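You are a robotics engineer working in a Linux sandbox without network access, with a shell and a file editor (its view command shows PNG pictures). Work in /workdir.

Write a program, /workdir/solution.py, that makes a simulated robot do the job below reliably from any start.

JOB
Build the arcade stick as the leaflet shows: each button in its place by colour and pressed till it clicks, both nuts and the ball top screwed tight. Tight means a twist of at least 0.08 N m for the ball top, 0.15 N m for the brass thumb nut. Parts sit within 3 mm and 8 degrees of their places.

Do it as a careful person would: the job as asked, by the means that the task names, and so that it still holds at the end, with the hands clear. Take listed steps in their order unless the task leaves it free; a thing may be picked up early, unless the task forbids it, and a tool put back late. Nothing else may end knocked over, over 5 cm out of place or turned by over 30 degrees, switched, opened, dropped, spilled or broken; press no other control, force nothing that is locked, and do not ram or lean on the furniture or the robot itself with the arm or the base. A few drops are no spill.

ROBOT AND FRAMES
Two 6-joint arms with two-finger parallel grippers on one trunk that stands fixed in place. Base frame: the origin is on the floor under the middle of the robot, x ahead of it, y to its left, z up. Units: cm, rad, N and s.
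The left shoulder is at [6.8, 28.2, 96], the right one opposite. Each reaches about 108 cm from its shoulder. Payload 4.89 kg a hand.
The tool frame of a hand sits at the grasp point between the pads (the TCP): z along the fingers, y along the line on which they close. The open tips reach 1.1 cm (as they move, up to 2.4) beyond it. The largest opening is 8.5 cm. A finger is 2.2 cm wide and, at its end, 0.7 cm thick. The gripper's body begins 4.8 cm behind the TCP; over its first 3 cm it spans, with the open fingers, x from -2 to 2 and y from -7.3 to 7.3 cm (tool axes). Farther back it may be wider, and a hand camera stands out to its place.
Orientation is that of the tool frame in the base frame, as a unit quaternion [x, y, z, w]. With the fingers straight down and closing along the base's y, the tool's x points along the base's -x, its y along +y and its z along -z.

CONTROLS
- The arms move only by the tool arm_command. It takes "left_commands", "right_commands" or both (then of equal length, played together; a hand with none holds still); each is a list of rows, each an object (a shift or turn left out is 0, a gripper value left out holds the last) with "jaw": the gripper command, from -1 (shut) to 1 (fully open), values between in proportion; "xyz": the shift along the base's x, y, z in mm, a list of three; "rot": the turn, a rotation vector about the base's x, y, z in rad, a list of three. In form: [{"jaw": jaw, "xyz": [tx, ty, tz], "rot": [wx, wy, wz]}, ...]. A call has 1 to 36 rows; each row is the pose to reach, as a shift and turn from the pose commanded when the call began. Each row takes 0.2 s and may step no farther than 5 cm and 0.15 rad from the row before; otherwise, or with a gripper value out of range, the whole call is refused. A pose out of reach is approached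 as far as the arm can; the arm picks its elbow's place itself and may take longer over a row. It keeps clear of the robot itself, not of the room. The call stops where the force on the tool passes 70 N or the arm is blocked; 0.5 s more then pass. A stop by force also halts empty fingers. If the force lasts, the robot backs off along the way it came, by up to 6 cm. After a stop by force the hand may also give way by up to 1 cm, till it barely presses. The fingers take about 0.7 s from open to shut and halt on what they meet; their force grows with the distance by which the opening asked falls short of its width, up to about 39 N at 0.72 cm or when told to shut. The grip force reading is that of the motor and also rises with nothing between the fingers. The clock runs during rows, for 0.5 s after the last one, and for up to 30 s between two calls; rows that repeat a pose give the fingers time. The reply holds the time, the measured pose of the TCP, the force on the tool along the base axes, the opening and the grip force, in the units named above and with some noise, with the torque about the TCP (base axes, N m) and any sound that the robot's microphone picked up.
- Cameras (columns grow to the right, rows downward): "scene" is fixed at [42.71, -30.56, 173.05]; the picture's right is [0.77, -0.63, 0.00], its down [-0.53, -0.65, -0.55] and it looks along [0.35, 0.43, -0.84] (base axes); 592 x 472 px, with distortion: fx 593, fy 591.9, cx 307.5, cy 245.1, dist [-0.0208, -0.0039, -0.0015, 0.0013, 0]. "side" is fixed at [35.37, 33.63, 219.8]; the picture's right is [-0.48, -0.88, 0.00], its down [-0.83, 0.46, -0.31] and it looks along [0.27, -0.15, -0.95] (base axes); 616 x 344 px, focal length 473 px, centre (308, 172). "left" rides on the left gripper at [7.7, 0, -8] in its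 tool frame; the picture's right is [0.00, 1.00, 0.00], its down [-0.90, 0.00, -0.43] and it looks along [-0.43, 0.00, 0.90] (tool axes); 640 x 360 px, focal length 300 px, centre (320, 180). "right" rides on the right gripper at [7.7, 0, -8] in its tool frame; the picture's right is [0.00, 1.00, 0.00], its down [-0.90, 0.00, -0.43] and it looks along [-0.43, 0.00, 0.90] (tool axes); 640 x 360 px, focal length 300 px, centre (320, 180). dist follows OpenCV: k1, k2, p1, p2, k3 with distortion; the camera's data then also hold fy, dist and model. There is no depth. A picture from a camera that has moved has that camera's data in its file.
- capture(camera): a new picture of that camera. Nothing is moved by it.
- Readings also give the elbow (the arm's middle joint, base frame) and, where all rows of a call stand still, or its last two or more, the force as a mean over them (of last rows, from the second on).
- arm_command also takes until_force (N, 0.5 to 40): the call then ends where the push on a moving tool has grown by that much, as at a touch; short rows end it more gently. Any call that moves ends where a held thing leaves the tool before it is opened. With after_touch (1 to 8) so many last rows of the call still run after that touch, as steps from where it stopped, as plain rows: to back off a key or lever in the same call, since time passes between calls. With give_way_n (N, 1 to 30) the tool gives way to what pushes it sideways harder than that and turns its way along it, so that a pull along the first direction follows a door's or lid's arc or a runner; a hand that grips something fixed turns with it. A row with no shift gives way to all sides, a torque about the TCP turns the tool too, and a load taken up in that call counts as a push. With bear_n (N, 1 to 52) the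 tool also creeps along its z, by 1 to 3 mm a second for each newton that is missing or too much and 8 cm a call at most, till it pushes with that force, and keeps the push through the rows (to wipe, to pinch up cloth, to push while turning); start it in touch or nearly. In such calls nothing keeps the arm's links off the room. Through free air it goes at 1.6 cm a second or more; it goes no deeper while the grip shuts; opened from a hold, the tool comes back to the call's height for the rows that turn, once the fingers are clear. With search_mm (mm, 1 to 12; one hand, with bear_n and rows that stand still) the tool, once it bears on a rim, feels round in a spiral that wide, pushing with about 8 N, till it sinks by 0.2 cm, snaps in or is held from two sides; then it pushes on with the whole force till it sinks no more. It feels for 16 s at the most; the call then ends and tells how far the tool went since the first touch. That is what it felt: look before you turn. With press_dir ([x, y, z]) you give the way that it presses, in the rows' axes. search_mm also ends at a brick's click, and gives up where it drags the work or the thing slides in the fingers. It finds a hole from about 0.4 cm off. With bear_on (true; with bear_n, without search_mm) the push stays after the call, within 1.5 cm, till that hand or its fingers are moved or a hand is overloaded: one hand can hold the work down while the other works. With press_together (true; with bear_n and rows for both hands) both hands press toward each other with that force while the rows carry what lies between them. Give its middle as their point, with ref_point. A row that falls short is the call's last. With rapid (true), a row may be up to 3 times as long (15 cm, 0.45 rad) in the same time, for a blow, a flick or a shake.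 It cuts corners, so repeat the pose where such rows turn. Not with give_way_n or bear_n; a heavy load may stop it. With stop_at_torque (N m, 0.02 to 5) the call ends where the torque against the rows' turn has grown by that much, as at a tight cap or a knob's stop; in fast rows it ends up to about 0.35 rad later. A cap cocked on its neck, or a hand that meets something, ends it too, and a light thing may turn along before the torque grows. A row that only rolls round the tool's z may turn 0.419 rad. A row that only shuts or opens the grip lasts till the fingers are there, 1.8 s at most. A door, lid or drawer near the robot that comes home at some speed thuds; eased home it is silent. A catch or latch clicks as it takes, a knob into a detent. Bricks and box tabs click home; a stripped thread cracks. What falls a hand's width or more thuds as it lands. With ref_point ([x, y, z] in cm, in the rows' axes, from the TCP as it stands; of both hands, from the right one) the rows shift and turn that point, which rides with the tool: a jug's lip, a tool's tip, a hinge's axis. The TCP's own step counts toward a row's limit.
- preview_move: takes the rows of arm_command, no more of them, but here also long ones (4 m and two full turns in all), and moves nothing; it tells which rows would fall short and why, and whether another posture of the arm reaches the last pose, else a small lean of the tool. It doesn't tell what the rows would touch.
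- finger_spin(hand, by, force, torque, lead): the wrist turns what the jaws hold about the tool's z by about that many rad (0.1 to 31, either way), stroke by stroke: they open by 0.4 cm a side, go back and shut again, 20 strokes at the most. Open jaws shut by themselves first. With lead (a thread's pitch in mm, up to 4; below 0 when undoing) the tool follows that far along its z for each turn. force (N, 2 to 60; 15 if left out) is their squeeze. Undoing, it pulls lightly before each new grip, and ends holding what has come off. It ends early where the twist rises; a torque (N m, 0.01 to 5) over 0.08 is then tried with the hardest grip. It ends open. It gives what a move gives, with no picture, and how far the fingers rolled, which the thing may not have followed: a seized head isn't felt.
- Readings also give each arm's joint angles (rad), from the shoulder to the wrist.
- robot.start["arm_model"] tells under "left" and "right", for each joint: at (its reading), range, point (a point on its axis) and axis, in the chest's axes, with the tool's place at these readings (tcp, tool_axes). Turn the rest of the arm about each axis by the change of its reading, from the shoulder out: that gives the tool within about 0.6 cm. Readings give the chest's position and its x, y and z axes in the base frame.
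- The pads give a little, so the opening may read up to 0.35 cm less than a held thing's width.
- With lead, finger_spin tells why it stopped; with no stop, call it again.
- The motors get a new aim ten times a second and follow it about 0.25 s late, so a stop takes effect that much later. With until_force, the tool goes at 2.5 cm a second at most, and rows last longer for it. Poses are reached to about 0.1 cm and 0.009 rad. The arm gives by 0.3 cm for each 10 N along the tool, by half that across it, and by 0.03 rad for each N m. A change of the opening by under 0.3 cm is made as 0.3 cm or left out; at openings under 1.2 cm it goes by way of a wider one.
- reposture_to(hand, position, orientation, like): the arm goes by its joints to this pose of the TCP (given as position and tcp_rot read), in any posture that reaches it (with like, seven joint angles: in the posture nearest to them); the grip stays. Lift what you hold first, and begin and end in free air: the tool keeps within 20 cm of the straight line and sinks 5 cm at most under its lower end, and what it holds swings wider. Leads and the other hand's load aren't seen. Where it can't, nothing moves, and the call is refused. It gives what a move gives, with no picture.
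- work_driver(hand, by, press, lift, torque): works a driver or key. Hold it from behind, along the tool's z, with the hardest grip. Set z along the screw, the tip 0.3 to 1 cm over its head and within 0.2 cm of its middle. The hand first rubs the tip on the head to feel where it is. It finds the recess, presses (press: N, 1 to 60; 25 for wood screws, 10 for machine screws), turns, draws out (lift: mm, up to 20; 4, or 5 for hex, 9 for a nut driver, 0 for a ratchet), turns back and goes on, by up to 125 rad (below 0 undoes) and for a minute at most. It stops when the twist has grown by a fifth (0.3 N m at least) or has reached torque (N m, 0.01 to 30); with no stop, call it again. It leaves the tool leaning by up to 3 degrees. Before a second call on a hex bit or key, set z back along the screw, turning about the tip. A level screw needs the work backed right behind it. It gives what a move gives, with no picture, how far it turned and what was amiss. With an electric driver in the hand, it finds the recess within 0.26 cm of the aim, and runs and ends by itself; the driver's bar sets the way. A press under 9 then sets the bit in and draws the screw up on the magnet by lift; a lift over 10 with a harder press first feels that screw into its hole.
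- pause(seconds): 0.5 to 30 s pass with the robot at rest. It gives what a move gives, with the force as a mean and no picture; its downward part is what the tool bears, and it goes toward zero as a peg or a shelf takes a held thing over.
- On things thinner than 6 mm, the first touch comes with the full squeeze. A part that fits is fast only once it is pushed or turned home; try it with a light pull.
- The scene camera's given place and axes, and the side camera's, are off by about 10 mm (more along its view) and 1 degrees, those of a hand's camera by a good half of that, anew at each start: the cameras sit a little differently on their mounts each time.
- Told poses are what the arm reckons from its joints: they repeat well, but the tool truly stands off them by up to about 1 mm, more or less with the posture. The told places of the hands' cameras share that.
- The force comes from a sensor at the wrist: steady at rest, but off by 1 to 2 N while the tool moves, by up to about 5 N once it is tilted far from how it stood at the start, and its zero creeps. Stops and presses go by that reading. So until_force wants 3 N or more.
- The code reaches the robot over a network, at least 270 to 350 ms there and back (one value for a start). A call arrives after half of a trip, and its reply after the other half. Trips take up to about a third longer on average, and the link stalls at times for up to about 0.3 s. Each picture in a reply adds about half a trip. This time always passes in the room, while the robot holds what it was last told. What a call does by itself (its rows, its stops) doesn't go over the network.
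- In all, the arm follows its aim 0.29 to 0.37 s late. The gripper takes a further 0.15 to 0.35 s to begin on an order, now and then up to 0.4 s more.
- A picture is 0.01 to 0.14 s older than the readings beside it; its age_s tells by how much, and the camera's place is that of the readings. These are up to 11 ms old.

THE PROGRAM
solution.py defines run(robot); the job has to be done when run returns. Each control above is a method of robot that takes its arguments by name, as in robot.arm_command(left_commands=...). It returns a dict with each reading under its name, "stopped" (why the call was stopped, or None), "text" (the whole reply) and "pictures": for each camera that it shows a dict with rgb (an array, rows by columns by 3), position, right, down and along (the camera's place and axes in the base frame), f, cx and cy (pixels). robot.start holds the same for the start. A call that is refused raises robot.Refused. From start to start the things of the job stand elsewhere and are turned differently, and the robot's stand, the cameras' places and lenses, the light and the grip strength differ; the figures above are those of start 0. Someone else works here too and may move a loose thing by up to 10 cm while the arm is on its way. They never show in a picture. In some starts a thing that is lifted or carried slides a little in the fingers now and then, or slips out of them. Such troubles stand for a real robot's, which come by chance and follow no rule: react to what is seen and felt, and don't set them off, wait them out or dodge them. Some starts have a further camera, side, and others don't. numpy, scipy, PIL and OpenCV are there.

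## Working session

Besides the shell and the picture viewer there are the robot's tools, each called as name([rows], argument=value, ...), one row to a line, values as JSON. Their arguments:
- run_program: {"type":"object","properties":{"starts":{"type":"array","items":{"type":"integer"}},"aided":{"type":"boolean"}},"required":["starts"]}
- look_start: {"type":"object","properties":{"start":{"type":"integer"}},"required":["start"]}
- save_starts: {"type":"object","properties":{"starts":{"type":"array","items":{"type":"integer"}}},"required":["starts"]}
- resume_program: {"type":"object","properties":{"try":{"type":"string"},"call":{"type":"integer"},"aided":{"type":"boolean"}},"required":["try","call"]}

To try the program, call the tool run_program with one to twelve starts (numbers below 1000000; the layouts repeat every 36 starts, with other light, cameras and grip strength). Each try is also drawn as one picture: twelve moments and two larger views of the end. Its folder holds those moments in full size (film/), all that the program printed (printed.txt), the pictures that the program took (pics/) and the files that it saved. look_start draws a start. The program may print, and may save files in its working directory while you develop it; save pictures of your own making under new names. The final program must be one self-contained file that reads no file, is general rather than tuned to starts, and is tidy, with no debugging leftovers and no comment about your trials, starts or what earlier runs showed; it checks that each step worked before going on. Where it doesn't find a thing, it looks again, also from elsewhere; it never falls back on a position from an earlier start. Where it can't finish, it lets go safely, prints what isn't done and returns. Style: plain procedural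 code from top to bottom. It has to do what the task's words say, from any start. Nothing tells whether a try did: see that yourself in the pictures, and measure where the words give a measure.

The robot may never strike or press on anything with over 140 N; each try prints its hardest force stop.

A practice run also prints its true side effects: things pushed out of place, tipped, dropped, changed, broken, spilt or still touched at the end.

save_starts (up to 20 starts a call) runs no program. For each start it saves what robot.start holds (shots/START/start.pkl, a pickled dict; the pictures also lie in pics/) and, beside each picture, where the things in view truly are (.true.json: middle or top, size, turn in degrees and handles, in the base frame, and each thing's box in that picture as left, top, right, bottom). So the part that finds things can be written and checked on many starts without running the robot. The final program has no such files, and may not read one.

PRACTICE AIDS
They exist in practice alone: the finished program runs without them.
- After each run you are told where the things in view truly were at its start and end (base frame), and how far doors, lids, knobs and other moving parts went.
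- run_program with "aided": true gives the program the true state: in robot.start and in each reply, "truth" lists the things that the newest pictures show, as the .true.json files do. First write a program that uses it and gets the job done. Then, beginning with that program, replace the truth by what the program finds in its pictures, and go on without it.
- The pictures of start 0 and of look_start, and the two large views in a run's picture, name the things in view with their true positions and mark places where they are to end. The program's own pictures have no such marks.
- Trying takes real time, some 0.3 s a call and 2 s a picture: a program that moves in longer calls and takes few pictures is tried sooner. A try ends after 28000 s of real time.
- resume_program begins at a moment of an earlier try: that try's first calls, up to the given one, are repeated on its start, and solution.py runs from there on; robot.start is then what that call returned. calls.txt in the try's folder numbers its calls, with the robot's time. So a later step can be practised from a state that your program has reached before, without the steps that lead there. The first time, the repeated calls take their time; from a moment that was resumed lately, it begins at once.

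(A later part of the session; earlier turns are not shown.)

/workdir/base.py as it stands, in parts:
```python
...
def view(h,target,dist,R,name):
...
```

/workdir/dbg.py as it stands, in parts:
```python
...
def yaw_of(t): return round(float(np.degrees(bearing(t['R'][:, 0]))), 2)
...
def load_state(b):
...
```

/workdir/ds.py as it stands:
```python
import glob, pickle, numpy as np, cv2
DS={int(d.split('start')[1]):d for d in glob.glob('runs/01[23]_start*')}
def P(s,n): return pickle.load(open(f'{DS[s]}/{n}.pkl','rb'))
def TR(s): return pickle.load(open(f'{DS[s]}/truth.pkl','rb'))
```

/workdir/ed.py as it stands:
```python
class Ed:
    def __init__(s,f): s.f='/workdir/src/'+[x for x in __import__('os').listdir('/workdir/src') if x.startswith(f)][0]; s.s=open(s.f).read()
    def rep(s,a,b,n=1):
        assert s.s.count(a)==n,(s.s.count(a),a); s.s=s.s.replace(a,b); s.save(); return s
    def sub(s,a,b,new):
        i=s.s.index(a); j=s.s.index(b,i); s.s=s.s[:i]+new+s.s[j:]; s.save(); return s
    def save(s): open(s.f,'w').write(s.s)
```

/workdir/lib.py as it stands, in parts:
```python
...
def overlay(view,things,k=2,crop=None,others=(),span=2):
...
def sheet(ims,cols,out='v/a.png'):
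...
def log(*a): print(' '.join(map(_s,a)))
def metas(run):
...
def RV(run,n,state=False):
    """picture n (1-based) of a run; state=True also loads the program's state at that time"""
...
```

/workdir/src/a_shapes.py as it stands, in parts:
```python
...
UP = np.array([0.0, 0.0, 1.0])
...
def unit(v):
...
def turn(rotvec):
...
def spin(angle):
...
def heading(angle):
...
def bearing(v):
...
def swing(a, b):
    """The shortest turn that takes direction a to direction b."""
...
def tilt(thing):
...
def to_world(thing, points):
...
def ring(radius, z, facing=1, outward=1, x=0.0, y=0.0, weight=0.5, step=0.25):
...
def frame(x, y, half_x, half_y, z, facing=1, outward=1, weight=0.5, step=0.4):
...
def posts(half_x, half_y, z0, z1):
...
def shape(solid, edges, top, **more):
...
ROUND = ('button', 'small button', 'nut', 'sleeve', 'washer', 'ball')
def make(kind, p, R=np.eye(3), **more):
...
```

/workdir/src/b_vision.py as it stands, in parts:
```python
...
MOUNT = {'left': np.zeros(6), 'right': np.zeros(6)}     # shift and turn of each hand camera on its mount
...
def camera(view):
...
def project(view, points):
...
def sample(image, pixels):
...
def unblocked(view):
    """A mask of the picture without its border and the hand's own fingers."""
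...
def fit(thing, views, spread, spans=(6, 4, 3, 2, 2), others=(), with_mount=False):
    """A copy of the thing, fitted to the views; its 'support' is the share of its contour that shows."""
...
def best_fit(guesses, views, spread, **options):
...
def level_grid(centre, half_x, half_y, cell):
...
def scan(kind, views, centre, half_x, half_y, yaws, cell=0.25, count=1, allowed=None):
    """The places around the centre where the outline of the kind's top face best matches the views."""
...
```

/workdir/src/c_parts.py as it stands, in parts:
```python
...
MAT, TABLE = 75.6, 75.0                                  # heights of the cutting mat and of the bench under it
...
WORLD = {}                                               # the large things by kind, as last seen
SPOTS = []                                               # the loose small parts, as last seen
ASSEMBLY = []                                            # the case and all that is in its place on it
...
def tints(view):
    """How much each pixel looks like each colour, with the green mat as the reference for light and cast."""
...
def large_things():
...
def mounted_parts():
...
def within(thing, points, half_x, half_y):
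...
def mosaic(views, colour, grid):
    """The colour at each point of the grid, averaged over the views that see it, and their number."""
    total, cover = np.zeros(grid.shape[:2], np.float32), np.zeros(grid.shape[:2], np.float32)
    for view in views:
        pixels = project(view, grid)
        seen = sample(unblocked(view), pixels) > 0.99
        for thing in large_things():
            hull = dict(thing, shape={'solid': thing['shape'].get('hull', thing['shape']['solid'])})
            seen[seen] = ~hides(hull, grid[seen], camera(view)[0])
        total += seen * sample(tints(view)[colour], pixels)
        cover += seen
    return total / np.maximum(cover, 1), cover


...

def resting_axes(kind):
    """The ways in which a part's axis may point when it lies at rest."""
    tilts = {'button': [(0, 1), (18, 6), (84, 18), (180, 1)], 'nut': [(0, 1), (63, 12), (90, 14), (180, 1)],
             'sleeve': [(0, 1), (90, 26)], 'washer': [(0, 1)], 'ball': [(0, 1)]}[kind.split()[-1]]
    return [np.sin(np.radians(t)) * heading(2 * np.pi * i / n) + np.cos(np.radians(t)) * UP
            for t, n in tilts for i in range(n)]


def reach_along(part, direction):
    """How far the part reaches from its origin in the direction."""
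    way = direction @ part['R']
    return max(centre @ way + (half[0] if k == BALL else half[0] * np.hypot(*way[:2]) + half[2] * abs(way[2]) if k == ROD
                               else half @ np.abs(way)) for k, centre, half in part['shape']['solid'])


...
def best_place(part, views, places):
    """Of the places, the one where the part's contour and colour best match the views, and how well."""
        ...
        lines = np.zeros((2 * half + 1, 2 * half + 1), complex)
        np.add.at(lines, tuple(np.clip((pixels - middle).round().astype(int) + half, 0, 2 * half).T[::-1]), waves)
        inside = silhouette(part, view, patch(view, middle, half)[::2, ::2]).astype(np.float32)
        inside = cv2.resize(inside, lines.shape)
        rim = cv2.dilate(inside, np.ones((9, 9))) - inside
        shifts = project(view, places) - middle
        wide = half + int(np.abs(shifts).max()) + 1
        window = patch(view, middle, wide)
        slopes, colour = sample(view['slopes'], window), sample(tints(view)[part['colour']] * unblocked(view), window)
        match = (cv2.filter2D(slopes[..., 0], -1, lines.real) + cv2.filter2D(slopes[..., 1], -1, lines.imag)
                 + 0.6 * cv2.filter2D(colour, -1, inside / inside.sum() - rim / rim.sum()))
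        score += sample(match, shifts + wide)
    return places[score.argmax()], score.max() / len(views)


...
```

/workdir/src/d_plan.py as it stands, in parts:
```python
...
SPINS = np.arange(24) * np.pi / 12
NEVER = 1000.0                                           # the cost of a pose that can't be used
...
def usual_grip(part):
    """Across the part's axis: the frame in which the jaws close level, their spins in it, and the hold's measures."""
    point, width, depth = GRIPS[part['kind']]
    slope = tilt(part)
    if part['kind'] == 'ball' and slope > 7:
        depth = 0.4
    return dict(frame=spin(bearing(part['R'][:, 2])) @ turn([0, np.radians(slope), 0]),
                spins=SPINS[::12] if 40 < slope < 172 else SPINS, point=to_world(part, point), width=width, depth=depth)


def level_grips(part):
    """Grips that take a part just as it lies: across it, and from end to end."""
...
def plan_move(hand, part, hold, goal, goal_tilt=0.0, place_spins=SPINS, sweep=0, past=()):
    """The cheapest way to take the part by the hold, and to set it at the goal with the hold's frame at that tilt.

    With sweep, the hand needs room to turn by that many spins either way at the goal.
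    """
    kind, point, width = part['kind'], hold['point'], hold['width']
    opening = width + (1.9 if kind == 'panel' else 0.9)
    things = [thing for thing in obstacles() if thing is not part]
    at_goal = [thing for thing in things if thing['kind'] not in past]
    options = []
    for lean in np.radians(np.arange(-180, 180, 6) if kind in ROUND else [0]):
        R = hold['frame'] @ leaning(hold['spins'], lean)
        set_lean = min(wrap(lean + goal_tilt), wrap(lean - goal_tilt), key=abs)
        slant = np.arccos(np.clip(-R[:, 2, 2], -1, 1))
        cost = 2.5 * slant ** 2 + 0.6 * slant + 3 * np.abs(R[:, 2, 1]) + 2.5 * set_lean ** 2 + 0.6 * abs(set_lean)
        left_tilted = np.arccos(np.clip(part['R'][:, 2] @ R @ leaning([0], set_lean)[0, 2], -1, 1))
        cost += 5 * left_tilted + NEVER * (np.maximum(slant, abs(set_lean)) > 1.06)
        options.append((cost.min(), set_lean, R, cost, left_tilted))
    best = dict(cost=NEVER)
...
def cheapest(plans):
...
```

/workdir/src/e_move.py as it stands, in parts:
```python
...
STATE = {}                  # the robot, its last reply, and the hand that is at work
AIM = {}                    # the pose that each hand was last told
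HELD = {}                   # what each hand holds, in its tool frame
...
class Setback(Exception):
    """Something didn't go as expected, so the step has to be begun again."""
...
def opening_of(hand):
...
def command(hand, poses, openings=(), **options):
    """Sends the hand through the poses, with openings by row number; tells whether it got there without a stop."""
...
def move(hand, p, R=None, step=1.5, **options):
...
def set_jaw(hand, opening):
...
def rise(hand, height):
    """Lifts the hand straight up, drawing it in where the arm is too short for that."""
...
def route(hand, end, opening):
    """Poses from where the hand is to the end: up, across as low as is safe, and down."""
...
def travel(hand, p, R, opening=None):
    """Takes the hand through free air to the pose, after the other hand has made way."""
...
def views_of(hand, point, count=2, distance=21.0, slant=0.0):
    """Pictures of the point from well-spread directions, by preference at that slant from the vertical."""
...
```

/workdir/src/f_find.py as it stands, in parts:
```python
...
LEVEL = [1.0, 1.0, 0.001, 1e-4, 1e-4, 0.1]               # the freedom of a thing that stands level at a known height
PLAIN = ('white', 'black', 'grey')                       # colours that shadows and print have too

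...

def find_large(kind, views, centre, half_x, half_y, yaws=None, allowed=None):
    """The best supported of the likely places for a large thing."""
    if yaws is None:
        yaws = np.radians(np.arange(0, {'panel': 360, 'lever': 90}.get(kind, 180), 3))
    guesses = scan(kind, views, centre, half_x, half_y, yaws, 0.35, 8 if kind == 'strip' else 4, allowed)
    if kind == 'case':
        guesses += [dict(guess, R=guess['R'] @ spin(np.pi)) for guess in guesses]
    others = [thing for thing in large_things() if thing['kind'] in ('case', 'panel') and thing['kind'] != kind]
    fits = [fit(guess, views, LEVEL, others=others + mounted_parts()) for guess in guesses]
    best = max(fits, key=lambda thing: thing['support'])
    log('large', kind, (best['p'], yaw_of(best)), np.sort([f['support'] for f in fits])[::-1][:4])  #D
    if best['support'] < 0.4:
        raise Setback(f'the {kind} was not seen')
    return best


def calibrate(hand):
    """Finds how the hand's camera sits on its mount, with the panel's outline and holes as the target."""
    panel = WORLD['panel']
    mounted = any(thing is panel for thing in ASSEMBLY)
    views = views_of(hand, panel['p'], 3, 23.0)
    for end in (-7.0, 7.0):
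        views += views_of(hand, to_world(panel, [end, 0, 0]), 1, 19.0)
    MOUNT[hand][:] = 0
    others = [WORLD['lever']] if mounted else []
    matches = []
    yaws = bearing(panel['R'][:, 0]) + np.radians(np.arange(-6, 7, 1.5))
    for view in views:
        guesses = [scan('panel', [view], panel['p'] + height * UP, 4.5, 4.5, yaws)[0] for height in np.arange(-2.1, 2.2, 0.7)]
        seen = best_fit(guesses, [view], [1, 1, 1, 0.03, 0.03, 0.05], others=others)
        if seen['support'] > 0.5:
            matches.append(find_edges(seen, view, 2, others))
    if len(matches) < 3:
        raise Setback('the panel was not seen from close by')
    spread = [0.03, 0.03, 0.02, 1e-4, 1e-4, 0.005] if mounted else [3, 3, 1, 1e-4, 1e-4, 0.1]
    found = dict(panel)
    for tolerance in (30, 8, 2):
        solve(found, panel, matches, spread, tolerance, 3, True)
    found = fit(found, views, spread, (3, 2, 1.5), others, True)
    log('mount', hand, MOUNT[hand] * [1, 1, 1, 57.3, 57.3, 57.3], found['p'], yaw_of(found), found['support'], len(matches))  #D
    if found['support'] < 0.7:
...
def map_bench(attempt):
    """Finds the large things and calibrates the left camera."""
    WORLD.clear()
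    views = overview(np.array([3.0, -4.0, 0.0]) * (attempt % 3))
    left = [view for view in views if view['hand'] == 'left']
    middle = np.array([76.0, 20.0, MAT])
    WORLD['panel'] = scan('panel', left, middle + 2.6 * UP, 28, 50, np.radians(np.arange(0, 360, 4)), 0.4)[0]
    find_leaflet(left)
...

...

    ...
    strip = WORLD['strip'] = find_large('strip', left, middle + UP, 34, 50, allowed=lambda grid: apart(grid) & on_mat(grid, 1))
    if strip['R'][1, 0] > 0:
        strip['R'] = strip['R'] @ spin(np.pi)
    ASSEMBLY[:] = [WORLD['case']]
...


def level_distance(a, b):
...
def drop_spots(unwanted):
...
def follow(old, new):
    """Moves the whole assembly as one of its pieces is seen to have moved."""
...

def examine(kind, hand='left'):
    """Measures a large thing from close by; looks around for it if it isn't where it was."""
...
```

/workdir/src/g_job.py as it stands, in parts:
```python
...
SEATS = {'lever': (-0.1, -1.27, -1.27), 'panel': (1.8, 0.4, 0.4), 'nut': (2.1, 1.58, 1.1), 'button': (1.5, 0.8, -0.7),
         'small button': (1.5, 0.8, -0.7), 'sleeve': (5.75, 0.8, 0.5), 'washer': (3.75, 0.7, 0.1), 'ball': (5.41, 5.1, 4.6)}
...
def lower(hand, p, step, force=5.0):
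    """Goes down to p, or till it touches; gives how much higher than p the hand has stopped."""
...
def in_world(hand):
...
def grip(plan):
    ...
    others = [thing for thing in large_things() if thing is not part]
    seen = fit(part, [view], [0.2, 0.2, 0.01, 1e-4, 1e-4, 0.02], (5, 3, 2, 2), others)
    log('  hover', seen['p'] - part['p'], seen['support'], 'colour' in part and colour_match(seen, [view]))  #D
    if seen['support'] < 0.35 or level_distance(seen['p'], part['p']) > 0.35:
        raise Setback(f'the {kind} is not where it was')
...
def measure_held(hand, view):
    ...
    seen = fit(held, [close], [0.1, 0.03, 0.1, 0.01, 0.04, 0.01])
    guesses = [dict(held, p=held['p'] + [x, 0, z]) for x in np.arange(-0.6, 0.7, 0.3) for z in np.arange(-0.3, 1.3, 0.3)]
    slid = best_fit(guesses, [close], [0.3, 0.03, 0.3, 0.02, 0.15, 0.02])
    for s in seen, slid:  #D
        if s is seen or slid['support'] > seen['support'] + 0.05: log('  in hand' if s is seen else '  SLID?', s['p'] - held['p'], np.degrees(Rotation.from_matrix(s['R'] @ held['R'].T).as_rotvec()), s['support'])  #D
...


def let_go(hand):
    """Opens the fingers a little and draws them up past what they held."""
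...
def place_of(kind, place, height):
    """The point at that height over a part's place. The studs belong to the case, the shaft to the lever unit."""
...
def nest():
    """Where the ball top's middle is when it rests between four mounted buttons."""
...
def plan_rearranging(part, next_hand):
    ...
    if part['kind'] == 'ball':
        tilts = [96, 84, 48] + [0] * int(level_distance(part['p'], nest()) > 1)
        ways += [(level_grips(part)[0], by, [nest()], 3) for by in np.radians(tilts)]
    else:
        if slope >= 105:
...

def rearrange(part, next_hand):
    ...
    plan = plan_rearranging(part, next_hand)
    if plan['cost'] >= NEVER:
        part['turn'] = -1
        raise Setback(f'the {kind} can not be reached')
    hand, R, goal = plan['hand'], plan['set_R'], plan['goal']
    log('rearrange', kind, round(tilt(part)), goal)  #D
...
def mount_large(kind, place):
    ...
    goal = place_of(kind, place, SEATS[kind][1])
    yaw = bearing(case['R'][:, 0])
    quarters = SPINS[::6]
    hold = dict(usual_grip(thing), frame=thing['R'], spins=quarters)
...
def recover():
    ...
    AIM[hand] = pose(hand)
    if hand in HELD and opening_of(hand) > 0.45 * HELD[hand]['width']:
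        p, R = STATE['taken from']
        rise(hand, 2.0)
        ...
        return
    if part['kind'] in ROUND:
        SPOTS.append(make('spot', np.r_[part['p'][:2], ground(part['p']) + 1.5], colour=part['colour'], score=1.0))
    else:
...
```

View /workdir/v/a.png

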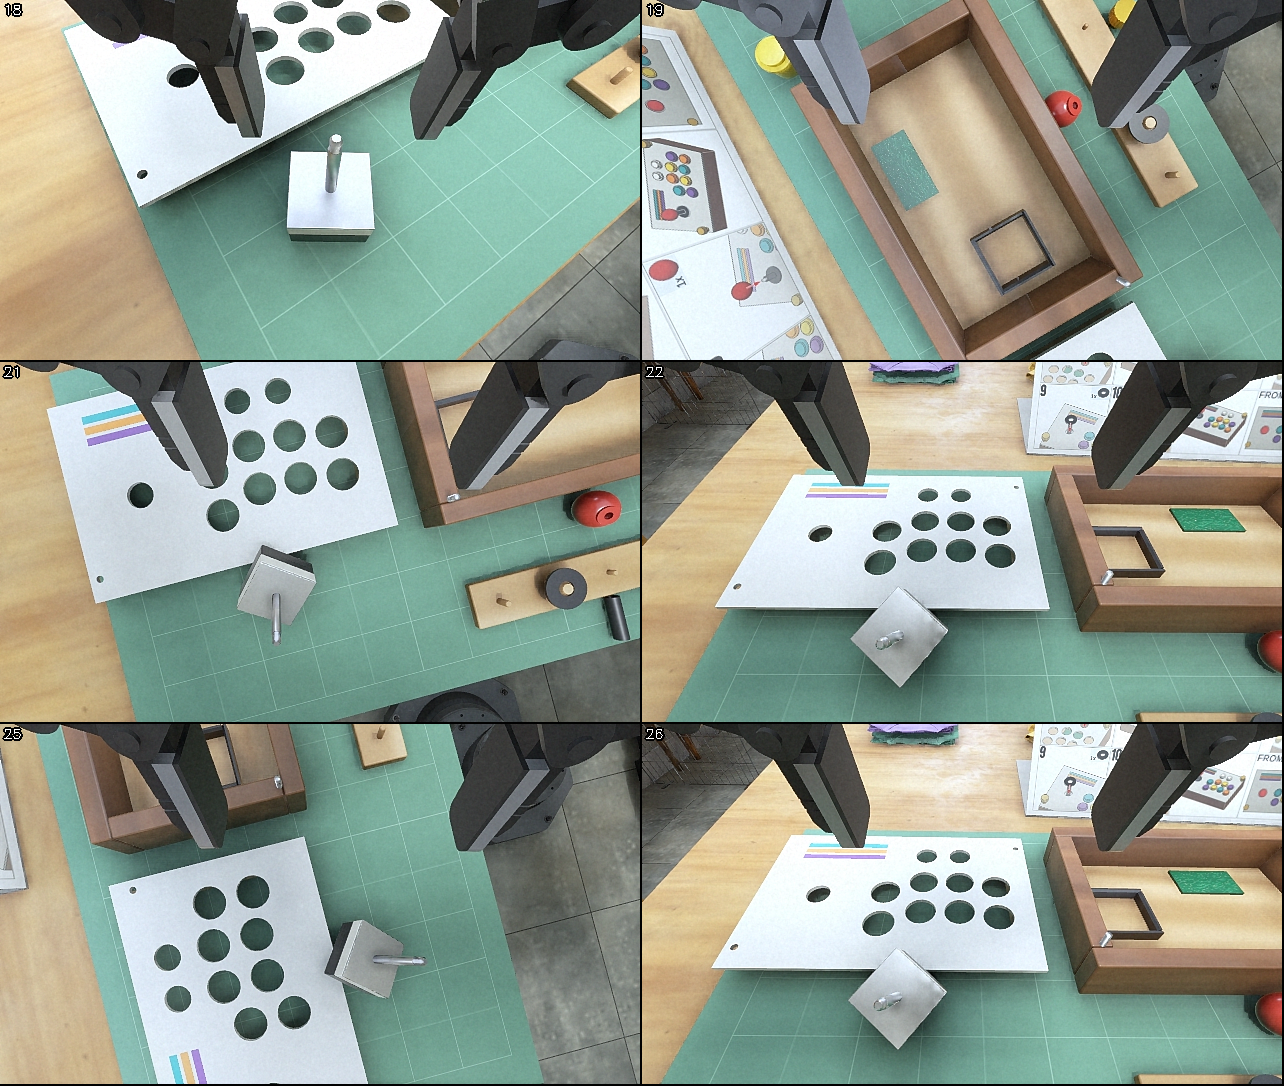

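```bash
cd /workdir && grep -n "" runs/019_start76/log.txt | tail -32 | cut -c1-190; python3 - <<'E'
from lib import *
m=metas('019_start76'); load_state(m[-1]['state'])
print(nest())
for s in SPOTS:
    if within(WORLD['panel'],s['p'],18,13): print(s['kind'],s['colour'],s['p'],round(float(s['score']),2))
E
```

```text
455:examined panel [71.29 10.11 81.19] -89.81 0.86
456:  [pic 143 call 529]
457:  [pic 144 call 531]
458:  seen [-0.03  0.07  0.42] 0.26 0.00
459:  [pic 145 call 533]
460:  [pic 146 call 535]
461:  [pic 147 call 537]
462:  identify red [60.54  7.12 77.3 ] ((ball 0 1.20))
463:  hole contrast 1.60 [ 0.46  0.07 -0.88]
464:  identify black [61.54  9.62 77.6 ] ((sleeve 90 0.49) (sleeve 90 0.48) (sleeve 91 0.33))
465:  identify black [61.79  5.12 77.6 ] ((sleeve 91 0.37) (sleeve 90 0.36) (sleeve 91 0.33))
466:inspected red [60.54  7.12 77.23] (ball [60.56  7.11 77.28] 152 1.20 0.07)
467:False
468:TROUBLE the ball can not be reached
469:== the red ball at (-7.8, -0.6) left 1 try 4 call 539 t 1373.30 real 2564
470:  [pic 148 call 541]
471:  [pic 149 call 543]
472:large panel ([71.31 10.13 81.19] -89.83) [0.86 0.33 0.28 0.19]
473:examined panel [71.31 10.13 81.18] -89.83 0.87
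474:  [pic 150 call 545]
475:  [pic 151 call 547]
476:  seen [-0.04  0.06  0.4 ] 0.26 0.00
477:  [pic 152 call 549]
478:  [pic 153 call 551]
479:  [pic 154 call 553]
480:  identify red [60.56  7.11 77.3 ] ((ball 0 1.23))
481:  hole contrast 1.62 [ 0.46  0.07 -0.88]
482:  identify black [61.56  9.61 77.6 ] ((sleeve 91 0.50) (sleeve 89 0.49) (sleeve 90 0.34))
483:  identify black [61.81  5.11 77.6 ] ((sleeve 91 0.40) (sleeve 89 0.37) (sleeve 89 0.35))
484:inspected red [60.56  7.11 77.28] (ball [60.55  7.13 77.24] 152 1.23 0.11)
485:False
486:TROUBLE the ball can not be reached
[70.62  5.53 82.98]
spot orange [61.95 -1.   77.1 ] 0.27
spot black [68.45 -4.25 77.6 ] 0.26
spot black [76.2 -5.  77.6] 0.33
spot black [72.7 -5.  77.6] 0.31
spot black [65.08 -5.53 77.6 ] 0.28
spot teal [66.7   4.5  82.67] 0.39
spot orange [65.95  1.25 82.67] 0.41
spot yellow [66.7   8.25 82.67] 0.38
spot black [61.95 21.75 77.6 ] 0.35
spot orange [70.7   8.   82.67] 0.37
ball red [60.56  7.11 77.28] 0.85
```

```bash
cd /workdir && grep -n "" runs/019_start73/log.txt | sed -n '/red ball/,$p' | grep -v "stroke\|twist\|spots\|\[pic" | cut -c1-170 | head -70
```

```text
437:== the red ball at (-7.8, -0.6) left 1 try 0 call 520 t 1355.80 real 2626
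441:  identify red [65.7  22.25 77.3 ] ((ball 0 1.14))
442:  hole contrast 1.54 [ 0.45  0.14 -0.88]
443:  identify black [66.45 24.75 77.6 ] ((sleeve 87 0.33) (sleeve 91 0.30) (sleeve 90 0.29))
444:  identify black [66.2 20.  77.6] ((sleeve 0 0.24) (sleeve 92 0.21) (sleeve 87 0.21))
445:inspected red [65.7 22.  77.3] (ball [65.68 22.23 77.34] 152 1.14 0.01)
446:rearrange ball 152 [75.76 20.48 83.05]
447:take left ball lean [ 36.   12.  158.1] cost 24.83 roll 8.74
449:  hover [-0.12 -0.01 -0.  ] 0.68 0.64
450:  width 3.40 landing [-0.03  0.04  0.09]
452:  in hand [-0.01 -0.01  0.04] [-0.08 -0.01  0.01] 0.61
453:  SLID? [-0.14  0.01  0.22] [-0.5   1.29  0.09] 0.72
454:  set down -0.01
458:  identify red [76.   20.49 82.95] ((ball 0 1.11))
459:  hole contrast 1.05 [-0.3   0.27 -0.91]
460:inspected red [75.75 20.49 83.04] (ball [75.85 20.49 82.95] 156 1.11 0.05)
461:rearrange ball 156 [75.76 20.48 83.05]
462:take left ball lean [ 18.    30.   108.62] cost 16.21 roll -21.90
464:  hover [-0.07  0.07 -0.  ] 0.62 0.77
465:  width 3.45 landing [-0.09  0.01  0.04]
467:  in hand [-0.05  0.01  0.01] [ 0.03  1.02 -0.04] 0.65
468:  SLID? [-0.17  0.01  0.13] [ 0.24  1.89 -0.22] 0.73
469:  set down -0.02
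473:  identify red [76.12 20.46 82.95] ((ball 0 1.09))
474:  hole contrast 0.22 [-0.9  -0.23 -0.37]
475:inspected red [75.87 20.46 83.03] (ball [75.99 20.45 82.94] 109 1.09 0.05)
476:rearrange ball 109 [75.76 20.48 83.05]
477:take left ball lean [54.   30.   24.84] cost 12.09 roll 12.93
479:  hover [ 0.03  0.   -0.  ] 0.54 0.72
480:  width 3.48 landing [ 0.08  0.   -0.05]
482:  in hand [0.01 0.01 0.02] [ 0. -0.  0.] 0.66
483:  set down 0.09
487:  identify red [76.58 20.21 82.95] ((ball 0 1.18))
488:  hole contrast 0.02 [-0.02  0.79 -0.62]
489:inspected red [75.83 20.46 83.14] (ball [76.24 20.17 83.07] 25 1.18 0.15)
490:rearrange ball 25 [63.2   3.   77.36]
491:take left ball lean [ 6.76 18.    0.  ] cost 0.68 roll 22.32
493:  hover [ 0.06  0.01 -0.  ] 0.68 0.74
494:  width 3.45 landing [-0.03 -0.02 -0.03]
496:  in hand [-0.02  0.01  0.03] [ 0. -0.  0.] 0.60
497:  SLID? [-0.14  0.02  0.17] [-0. -0.  0.] 0.73
498:  ADOPTED
499:  set down -0.04
503:  identify red [66.71 -1.55 77.3 ] ((ball 0 1.17))
504:  hole contrast 1.15 [ 0.04  0.47 -0.88]
505:  identify black [63.96  0.2  77.6 ] ((sleeve 0 0.25) (sleeve 91 0.19) (sleeve 89 0.17))
506:inspected red [63.21  2.95 77.32] (ball [66.54 -1.49 77.35] 152 1.17 0.00)
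507:rearrange ball 152 [75.76 20.48 83.05]
508:take left ball lean [ 36.   12.  104.7] cost 14.92 roll -60.48
510:  hover [-0.01 -0.02 -0.  ] 0.49 0.80
511:  width 3.48 landing [ 0.04  0.02 -0.  ]
513:  in hand [0.07 0.   0.05] [-0.   -0.01  0.  ] 0.42
514:  SLID? [-0.06  0.01  0.29] [ 0.03  1.07 -0.08] 0.81
515:  ADOPTED
516:  set down -0.14
520:  identify red [75.73 20.51 82.95] ((ball 0 1.18))
521:  hole contrast 0.01 [-0.14 -0.99 -0.1 ]
522:inspected red [75.73 20.51 82.91] (ball [75.72 20.51 82.9 ] 104 1.18 0.10)
523:rearrange ball 104 [63.2   3.   77.36]
524:take left ball lean [55.57 48.    0.  ] cost 8.60 roll -0.65
526:  hover [ 0.02  0.02 -0.  ] 0.64 0.74
527:  width 3.45 landing [-0.04 -0.03  0.06]
529:  in hand [-0.02 -0.01 -0.  ] [-0.  0. -0.] 0.75
530:  set down -0.01
534:  identify red [63.43  2.97 77.3 ] ((ball 0 1.20))
535:  hole contrast 0.00 [0.64 0.   0.77]
536:  identify black [60.93  1.72 77.6 ] ((sleeve 90 0.20) (sleeve 91 0.20) (sleeve 89 0.20))
537:inspected red [63.18  2.97 77.35] (ball [63.22  3.09 77.3 ] 0 1.20 0.06)
538:take left ball lean [0. 0. 0.] cost 0.10 roll 6.49
540:  hover [ 0.06 -0.03 -0.  ] 0.61 0.88
```

```bash
cd /workdir && cp -r src src_bak2 && cat > e1.py <<'E'
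from ed import Ed
c=Ed('c')
c.rep('''        total += seen * sample(tints(view)[colour], pixels)
''','''        free = np.ones(view['light'].shape[:2], np.float32)
        for part in mounted_parts():
            if part['colour'] == colour:
                outline = project(view, to_world(part, 1.15 * part['shape']['edges'][:, :3]))
                cv2.fillConvexPoly(free, cv2.convexHull(outline.round().astype(np.int32)), 0)
        total += seen * sample(tints(view)[colour] * free, pixels)
''')
c.rep('''        slopes, colour = sample(view['slopes'], window), sample(tints(view)[part['colour']] * unblocked(view), window)
''','''        colour = tints(view)[part['colour']] if 'colour' in part else 1 - tints(view)['mat']
        slopes, colour = sample(view['slopes'], window), sample(colour * unblocked(view), window)
''')
c.sub('''def resting_axes(kind):''','''def reach_along''','''def cones(tilts):
    """Directions at each tilt from the vertical (in degrees), so many of them all round."""
    return [np.sin(np.radians(t)) * heading(2 * np.pi * i / n) + np.cos(np.radians(t)) * UP
            for t, n in tilts for i in range(n)]


def resting_axes(kind):
    """The ways in which a part's axis may point when it lies at rest."""
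    return cones({'button': [(0, 1), (18, 6), (84, 18), (180, 1)], 'nut': [(0, 1), (63, 12), (90, 14), (180, 1)],
                  'sleeve': [(0, 1), (90, 26)], 'washer': [(0, 1)], 'ball': [(0, 1)]}[kind.split()[-1]])


''')
f=Ed('f')
f.sub('''def find_large(''','''def calibrate''','''def find_large(kind, views, centre, half_x, half_y, yaws=None, allowed=None):
    """The best supported of the likely places for a large thing that stands level at the centre's height."""
    if yaws is None:
        yaws = np.radians(np.arange(0, YAW_RANGE[kind], 3))
    guesses = scan(kind, views, centre, half_x, half_y, yaws, 0.35, 8 if kind == 'strip' else 4, allowed)
    if kind == 'case':
        guesses += [dict(guess, R=guess['R'] @ spin(np.pi)) for guess in guesses]
    others = [thing for thing in large_things() if thing['kind'] in ('case', 'panel') and thing['kind'] != kind]
    best = best_fit(guesses, views, LEVEL, others=others + mounted_parts())
    log('large', kind, (best['p'], yaw_of(best)), best['support'])  #D
    return best


def find_fallen(kind, views, centre, half, others):
    """The lever unit or the panel near the centre, at whatever height and slope it has come to rest."""
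    yaws = np.radians(np.arange(0, YAW_RANGE[kind], 5))
    off_mat = (lambda grid: mosaic(views, 'mat', grid)[0] < 0.4) if kind == 'lever' else None
    likely = [guess for height in MAT + np.arange(0.5, 10, 1.2)
              for guess in scan(kind, views, np.r_[centre[:2], height], half, half, yaws, 0.4, 3, off_mat)]
    guesses = []
    for _ in range(4 if kind == 'lever' else 2):
        level = max(likely, key=lambda guess: guess['score'])
        for guess in likely:
            guess['score'] *= level_distance(guess['p'], level['p']) > 3
        if kind == 'lever':
            attitudes = [swing(UP, axis) @ spin(yaw) for axis in cones([(0, 1), (20, 6), (40, 10), (60, 12)]) for yaw in SPINS[:6]]
            attitudes += [spin(yaw) @ turn([0, np.pi / 2, 0]) for yaw in SPINS]
        else:
            attitudes = [swing(UP, axis) @ level['R'] for axis in cones([(0, 1), (7, 6), (14, 10), (21, 12)])]
        places = np.vstack([level_grid(level['p'] + height * UP, 3, 3, 0.2).reshape(-1, 3) for height in np.arange(-3, 3, 0.3)])
        for R in attitudes:
            guess = make(kind, level['p'], R)
            guess['p'], guess['merit'] = best_place(guess, views, places)
            guesses.append(guess)
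        log('  level', level['p'], yaw_of(level), max(g['merit'] for g in guesses[-len(attitudes):]))  #D
    guesses.sort(key=lambda guess: -guess['merit'])
    best = best_fit(guesses[:12], views, [1, 1, 1, 0.2, 0.2, 0.2], spans=(9, 6, 4, 3, 2, 2), others=others)
    log('fallen', kind, best['p'], tilt(best), best['support'])  #D
    return best


''')
f.rep('''PLAIN = (''','''YAW_RANGE = {'panel': 360, 'case': 180, 'strip': 180, 'lever': 90}       # degrees till an outline looks the same again
PLAIN = (''')
f.rep('''    if strip['R'][1, 0] > 0:
''','''    for kind in ('case', 'lever', 'strip'):
        if WORLD[kind]['support'] < 0.4:
            raise Setback(f'the {kind} was not seen')
    if strip['R'][1, 0] > 0:
''')
i=f.s.index('def examine(')
f.s=f.s[:i]+'''def examine(kind):
    """Measures a large thing from close by; looks around for it, also from farther off, if it isn't where it was."""
    thing = WORLD[kind]
    mounted = any(piece is thing for piece in ASSEMBLY)
    others = [other for other in large_things() + mounted_parts() if other is not thing and other['kind'] != 'stand']
    further = 0.0
    for _ in range(4):
        views = views_of('left', thing['p'], 2 + (further > 0), (19.0 if kind == 'lever' else 25.0) + further)
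        yaws = bearing(thing['R'][:, 0]) + np.radians(np.arange(-45, 46, 3))
        found = find_large(kind, views, thing['p'], 13 + further, 13 + further, yaws if mounted_parts() else None)
        found = fit(found, views, [0.5, 0.5, 0.1, 1e-4, 1e-4, 0.05], (4, 3, 2, 2), others)
        if found['support'] < 0.68 and not mounted:
            fallen = find_fallen(kind, views, thing['p'], 13 + further, others)
            found = fallen if fallen['support'] > found['support'] + 0.05 else found
        log('examined', kind, found['p'], yaw_of(found), found['support'])  #D
        if found['support'] < (0.4 if mounted else 0.5):
            further += 8.0
            continue
        moved = level_distance(found['p'], thing['p'])
        if mounted:
            follow(thing, found)
        thing.update(found)
        if moved < 4 and not further:
            return thing
        further = 0.0
    raise Setback(f'the {kind} was not seen')
'''
f.save()
d=Ed('d')
d.rep('''    if part['kind'] == 'ball' and slope > 7:
        depth = 0.4
    return dict(frame=spin(bearing(part['R'][:, 2])) @ turn([0, np.radians(slope), 0]),
                spins=SPINS[::12] if 40 < slope < 172 else SPINS, point=to_world(part, point), width=width, depth=depth)
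''','''    hold = dict(point=to_world(part, point), width=width, depth=0.4 if part['kind'] == 'ball' and slope > 7 else depth)
    if part['kind'] not in ROUND:
        return dict(hold, frame=part['R'], spins=SPINS[::6])
    return dict(hold, frame=spin(bearing(part['R'][:, 2])) @ turn([0, np.radians(slope), 0]),
                spins=SPINS[::12] if 40 < slope < 172 else SPINS)
''')
d.rep("np.arange(-180, 180, 6) if kind in ROUND else [0])","[0] if kind == 'panel' else np.arange(-180, 180, 6))")
g=Ed('g')
g.rep('''[0.2, 0.2, 0.01, 1e-4, 1e-4, 0.02], (5, 3, 2, 2), others)''','''[0.2, 0.2, 0.05, 1e-4, 1e-4, 0.02], (7, 5, 3, 2), others)''')
g.rep("if seen['support'] < 0.35 or level_distance","if seen['support'] < 0.2 or level_distance")
g.rep('''    guesses = [dict(held, p=held['p'] + [x, 0, z]) for x in np.arange(-0.6, 0.7, 0.3) for z in np.arange(-0.3, 1.3, 0.3)]
    slid = best_fit(guesses, [close], [0.3, 0.03, 0.3, 0.02, 0.15, 0.02])
''','''    downward = [-UP @ tool * [1, 0, 1] for tool in (R, STATE['taken from'][1])]
    guesses = [dict(held, p=held['p'] + way * far) for way in downward for far in np.arange(0.25, 1.6, 0.15)]
    slid = best_fit(guesses, [close], [0.07, 0.03, 0.07, 0.02, 0.12, 0.02])
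''')
g.rep('''        tilts = [96, 84, 48] + [0] * int(level_distance(part['p'], nest()) > 1)
        ways += [(level_grips(part)[0], by, [nest()], 3) for by in np.radians(tilts)]
''','''        turns = {max(slope - 92, 0), max(slope - 102, 0), max(slope - 125, 0)}
        turns |= {0} if level_distance(part['p'], nest()) > 1 else set()
        ways += [(level_grips(part)[0], np.radians(by), [nest()], 3) for by in sorted(turns, reverse=True)]
''')
g.rep('''        part['turn'] = -1
''','''        part['turn'] = -1
        drop_spots(lambda spot: spot['kind'] == 'spot' and spot['score'] < 0.5)
''')
g.sub('''    yaw = bearing(case['R'][:, 0])
    quarters''','''    if plan['cost'] >= NEVER:''','''    yaw, hold = bearing(case['R'][:, 0]), usual_grip(thing)
    if kind == 'lever':
        plan = plan_move('left', thing, hold, goal, 0.0, yaw + hold['spins'])
    else:
        plan = cheapest(plan_move('left', thing, dict(hold, spins=[a]), goal, 0.0, [yaw + a], past=['lever']) for a in (0, np.pi))
''')
g.sub('''    if hand in HELD and opening_of(hand) > 0.45 * HELD[hand]['width']:
        p, R = STATE''','''    if part['kind'] in ROUND:
        SPOTS.append(make('spot', np.r_''','''    if hand not in HELD:
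        let_go(hand)
        return
    p, R = STATE['taken from']
    if opening_of(hand) > 0.45 * HELD[hand]['width']:
        rise(hand, 2.0)
        travel(hand, p + 3 * UP, R)
        lower(hand, p, 0.2)
        part = in_world(hand)
        let_go(hand)
    else:
        # It has fallen out a little way back from where the hand came to a stop.
        part, source = in_world(hand), p + R @ HELD.pop(hand)['p']
        back = (source - part['p']) * [1, 1, 0]
        part['p'] = np.r_[(part['p'] + unit(back) * min(np.linalg.norm(back), 4.0))[:2], source[2]]
        rise(hand, 3.0)
''')
E
python3 e1.py && cat > t9.py <<'E'
from lib import *
for pair in ((21,22),(25,26)):
    views=[RV('019_start97',n,True) for n in pair]
    t=time.time()
    others=[WORLD['case'],WORLD['panel'],WORLD['strip']]
    f=find_fallen('lever',views,WORLD['lever']['p'],13,others); print(time.time()-t, WORLD['lever']['p'])
    sheet([overlay(v,[f],3,(f['p'],80),others) for v in views],2)
E
python3 t9.py
```

```text
  level [75.33 17.3  83.3 ] 5.00 0.37
  level [70.53 34.1  79.7 ] 50.00 0.67
  level [78.13 16.1  80.9 ] 85.00 0.51
  level [81.33 29.7  78.5 ] 40.00 0.28
fallen lever [70.34 33.92 80.07] 22.95 0.61
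26.468074798583984 [73.24 28.81 86.63]
  level [74.93 18.5  84.5 ] 85.00 0.47
  level [70.53 34.1  79.7 ] 50.00 0.68
  level [77.33 16.1  82.1 ] 85.00 0.42
  level [76.13 24.1  77.3 ] 5.00 0.53
fallen lever [70.27 33.92 80.04] 29.26 0.64
28.552998542785645 [73.24 28.81 86.63]
```

View /workdir/v/a.png

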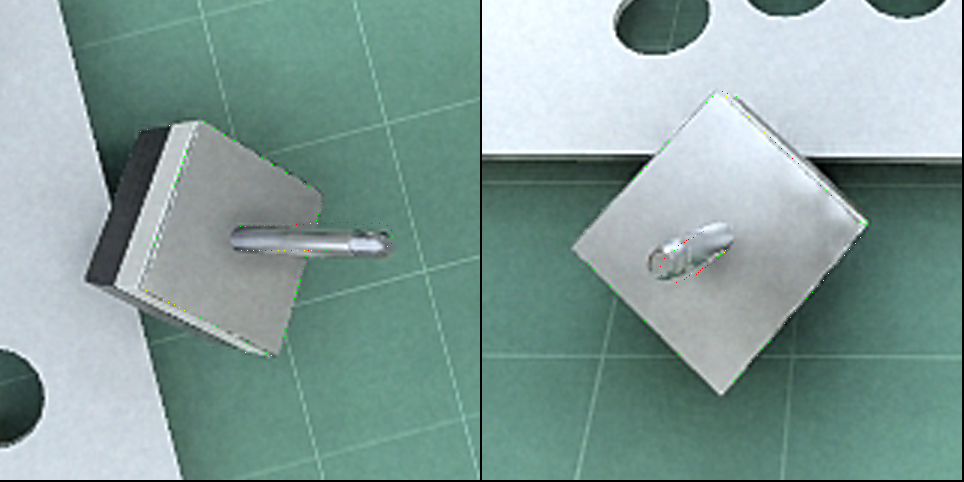

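```bash
cd /workdir && cat > t9.py <<'E'
from lib import *
items=[]
for run in ('019_start97','019_start73','019_start77','019_start83'):
    views=[RV(run,n) for n in (16,17,18)]; RV(run,18,True); L=WORLD['lever']
    out=[]
    for v in views:
        eye=camera(v)[0]
        for s in np.array([[1,0,0],[-1,0,0],[0,1,0],[0,-1,0]]):
            if unit(eye-to_world(L,2.5*s))@(L['R']@s)>0.3:
                z=np.arange(-2.9,-0.3,0.05); pts=np.array([[2.5*s+np.cross(UP,s)*a+h*UP for a in np.arange(-2,2.1,.5)] for h in z])
                g=sample(v['light'],project(v,to_world(L,pts))).mean((1,2)); out.append(round(z[np.gradient(g).argmax()],2))
    print(run,out)
E
python3 t9.py
```

```text
019_start97 [-1.3, -1.3]
019_start73 [-1.35, -1.25]
019_start77 [-1.3, -1.2]
019_start83 [-1.3]
```

```bash
cd /workdir && python3 - <<'E'
from ed import Ed
Ed('a').rep('''[frame(0, 0, 2.5, 2.5, 0, step=0.2), frame(0, 0, 2.46, 2.46, -3.2, -1), posts(2.48, 2.48, -3.2, 0),
         ring(0.25, 5.3, weight=0)]''','''[frame(0, 0, 2.5, 2.5, 0, step=0.2), frame(0, 0, 2.5, 2.5, -1.25, -1), frame(0, 0, 2.46, 2.46, -3.2, -1),
         posts(2.48, 2.48, -3.2, 0), ring(0.25, 5.3, weight=0)]''')
E
cat > t9.py <<'E'
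from lib import *
for pair in ((21,22),(25,26)):
    views=[RV('019_start97',n,True) for n in pair]
    others=[WORLD['case'],WORLD['panel'],WORLD['strip']]
    f=find_fallen('lever',views,np.array([71,33,78.8]),4,others)
    f=fit(f,views,[1,1,1,.2,.2,.2],others=others); print(f['p'],tilt(f),f['support'])
for run in ('019_start97','019_start73','019_start77','019_start83'):
    views=[RV(run,n) for n in (16,17)]; RV(run,18,True); L=WORLD['lever']; f=fit(L,views,[.5,.5,.1,1e-4,1e-4,.05]); print(f['p']-L['p'],f['support'],L['support'])
E
python3 t9.py
cat > x_drop.py <<'E'

_insert = insert
_rng = np.random.default_rng(int(1000 * sum(np.r_[[0.0]])))
def insert(plan, place):
    hand = plan['hand']; kind = HELD[hand]['kind']
    if kind in DROPS:
        DROPS.remove(kind)
        rng = np.random.default_rng(int(1e4 * MOUNT['left'][0] ** 2) + len(kind))
        over = (4.5 if kind == 'panel' else SEATS[kind][0]) + 1.8
        R = plan['set_R']; p = place_of(kind, place, over) - R @ HELD[hand]['p']
        poses = route(hand, (p, R), opening_of(hand)); f = rng.uniform(0.2, 0.9)
        n = max(1, int(len(poses) * f)); log('DROP', kind, f)
        command(hand, poses[:n]); set_jaw(hand, HELD[hand]['opening'] + 0.3)
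        move(hand, AIM[hand][0] + 6 * UP); set_jaw(hand, 0)
        raise Setback('dropped for practice')
    return _insert(plan, place)
DROPS = ['lever', 'panel']
E
python3 mk.py steps=3 extra=x_drop.py
```

```text
  level [70.49 34.09 79.7 ] 50.00 0.68
  level [74.49 30.89 84.5 ] 45.00 0.37
  level [70.49 34.89 76.1 ] 55.00 0.48
  level [70.49 34.89 76.1 ] 55.00 0.48
fallen lever [70.27 33.95 80.03] 29.41 0.69
[70.27 33.95 80.03] 28.73350100213855 0.7470784709946423
  level [70.49 34.09 79.7 ] 50.00 0.69
  level [70.49 34.89 76.1 ] 60.00 0.48
  level [70.49 34.89 76.1 ] 60.00 0.48
  level [70.49 34.89 76.1 ] 60.00 0.48
fallen lever [70.28 33.93 80.07] 28.59 0.72
[70.28 33.93 80.07] 28.428210601928125 0.7414865189713629
[-0. -0. -0.] 0.8601400425012109 0.8571203031728363
[ 0.   -0.   -0.01] 0.7588309543744362 0.7541775407811356
[-0.  0. -0.] 0.7759072206618532 0.7695455337600203
[-0. -0. -0.] 0.8520230457267874 0.8473443916074906
1811 lines
```

```bash
cd /workdir && python3 - <<'E'
from ed import Ed
Ed('f').rep("spans=(9, 6, 4, 3, 2, 2)","spans=(9, 6, 4, 4, 3, 3, 2, 2, 2)")
E
python3 mk.py steps=3 extra=x_drop.py; cat lg.sh
```

```text
1811 lines
#!/bin/bash
# lg.sh run from to : log without picture/spot lines
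grep -v '\[pic' runs/$1*/log.txt | grep -v -E "^spots|^  identify|^large|${4:-^xxx}" | sed -n "$2,$3p" | cut -c1-190
```

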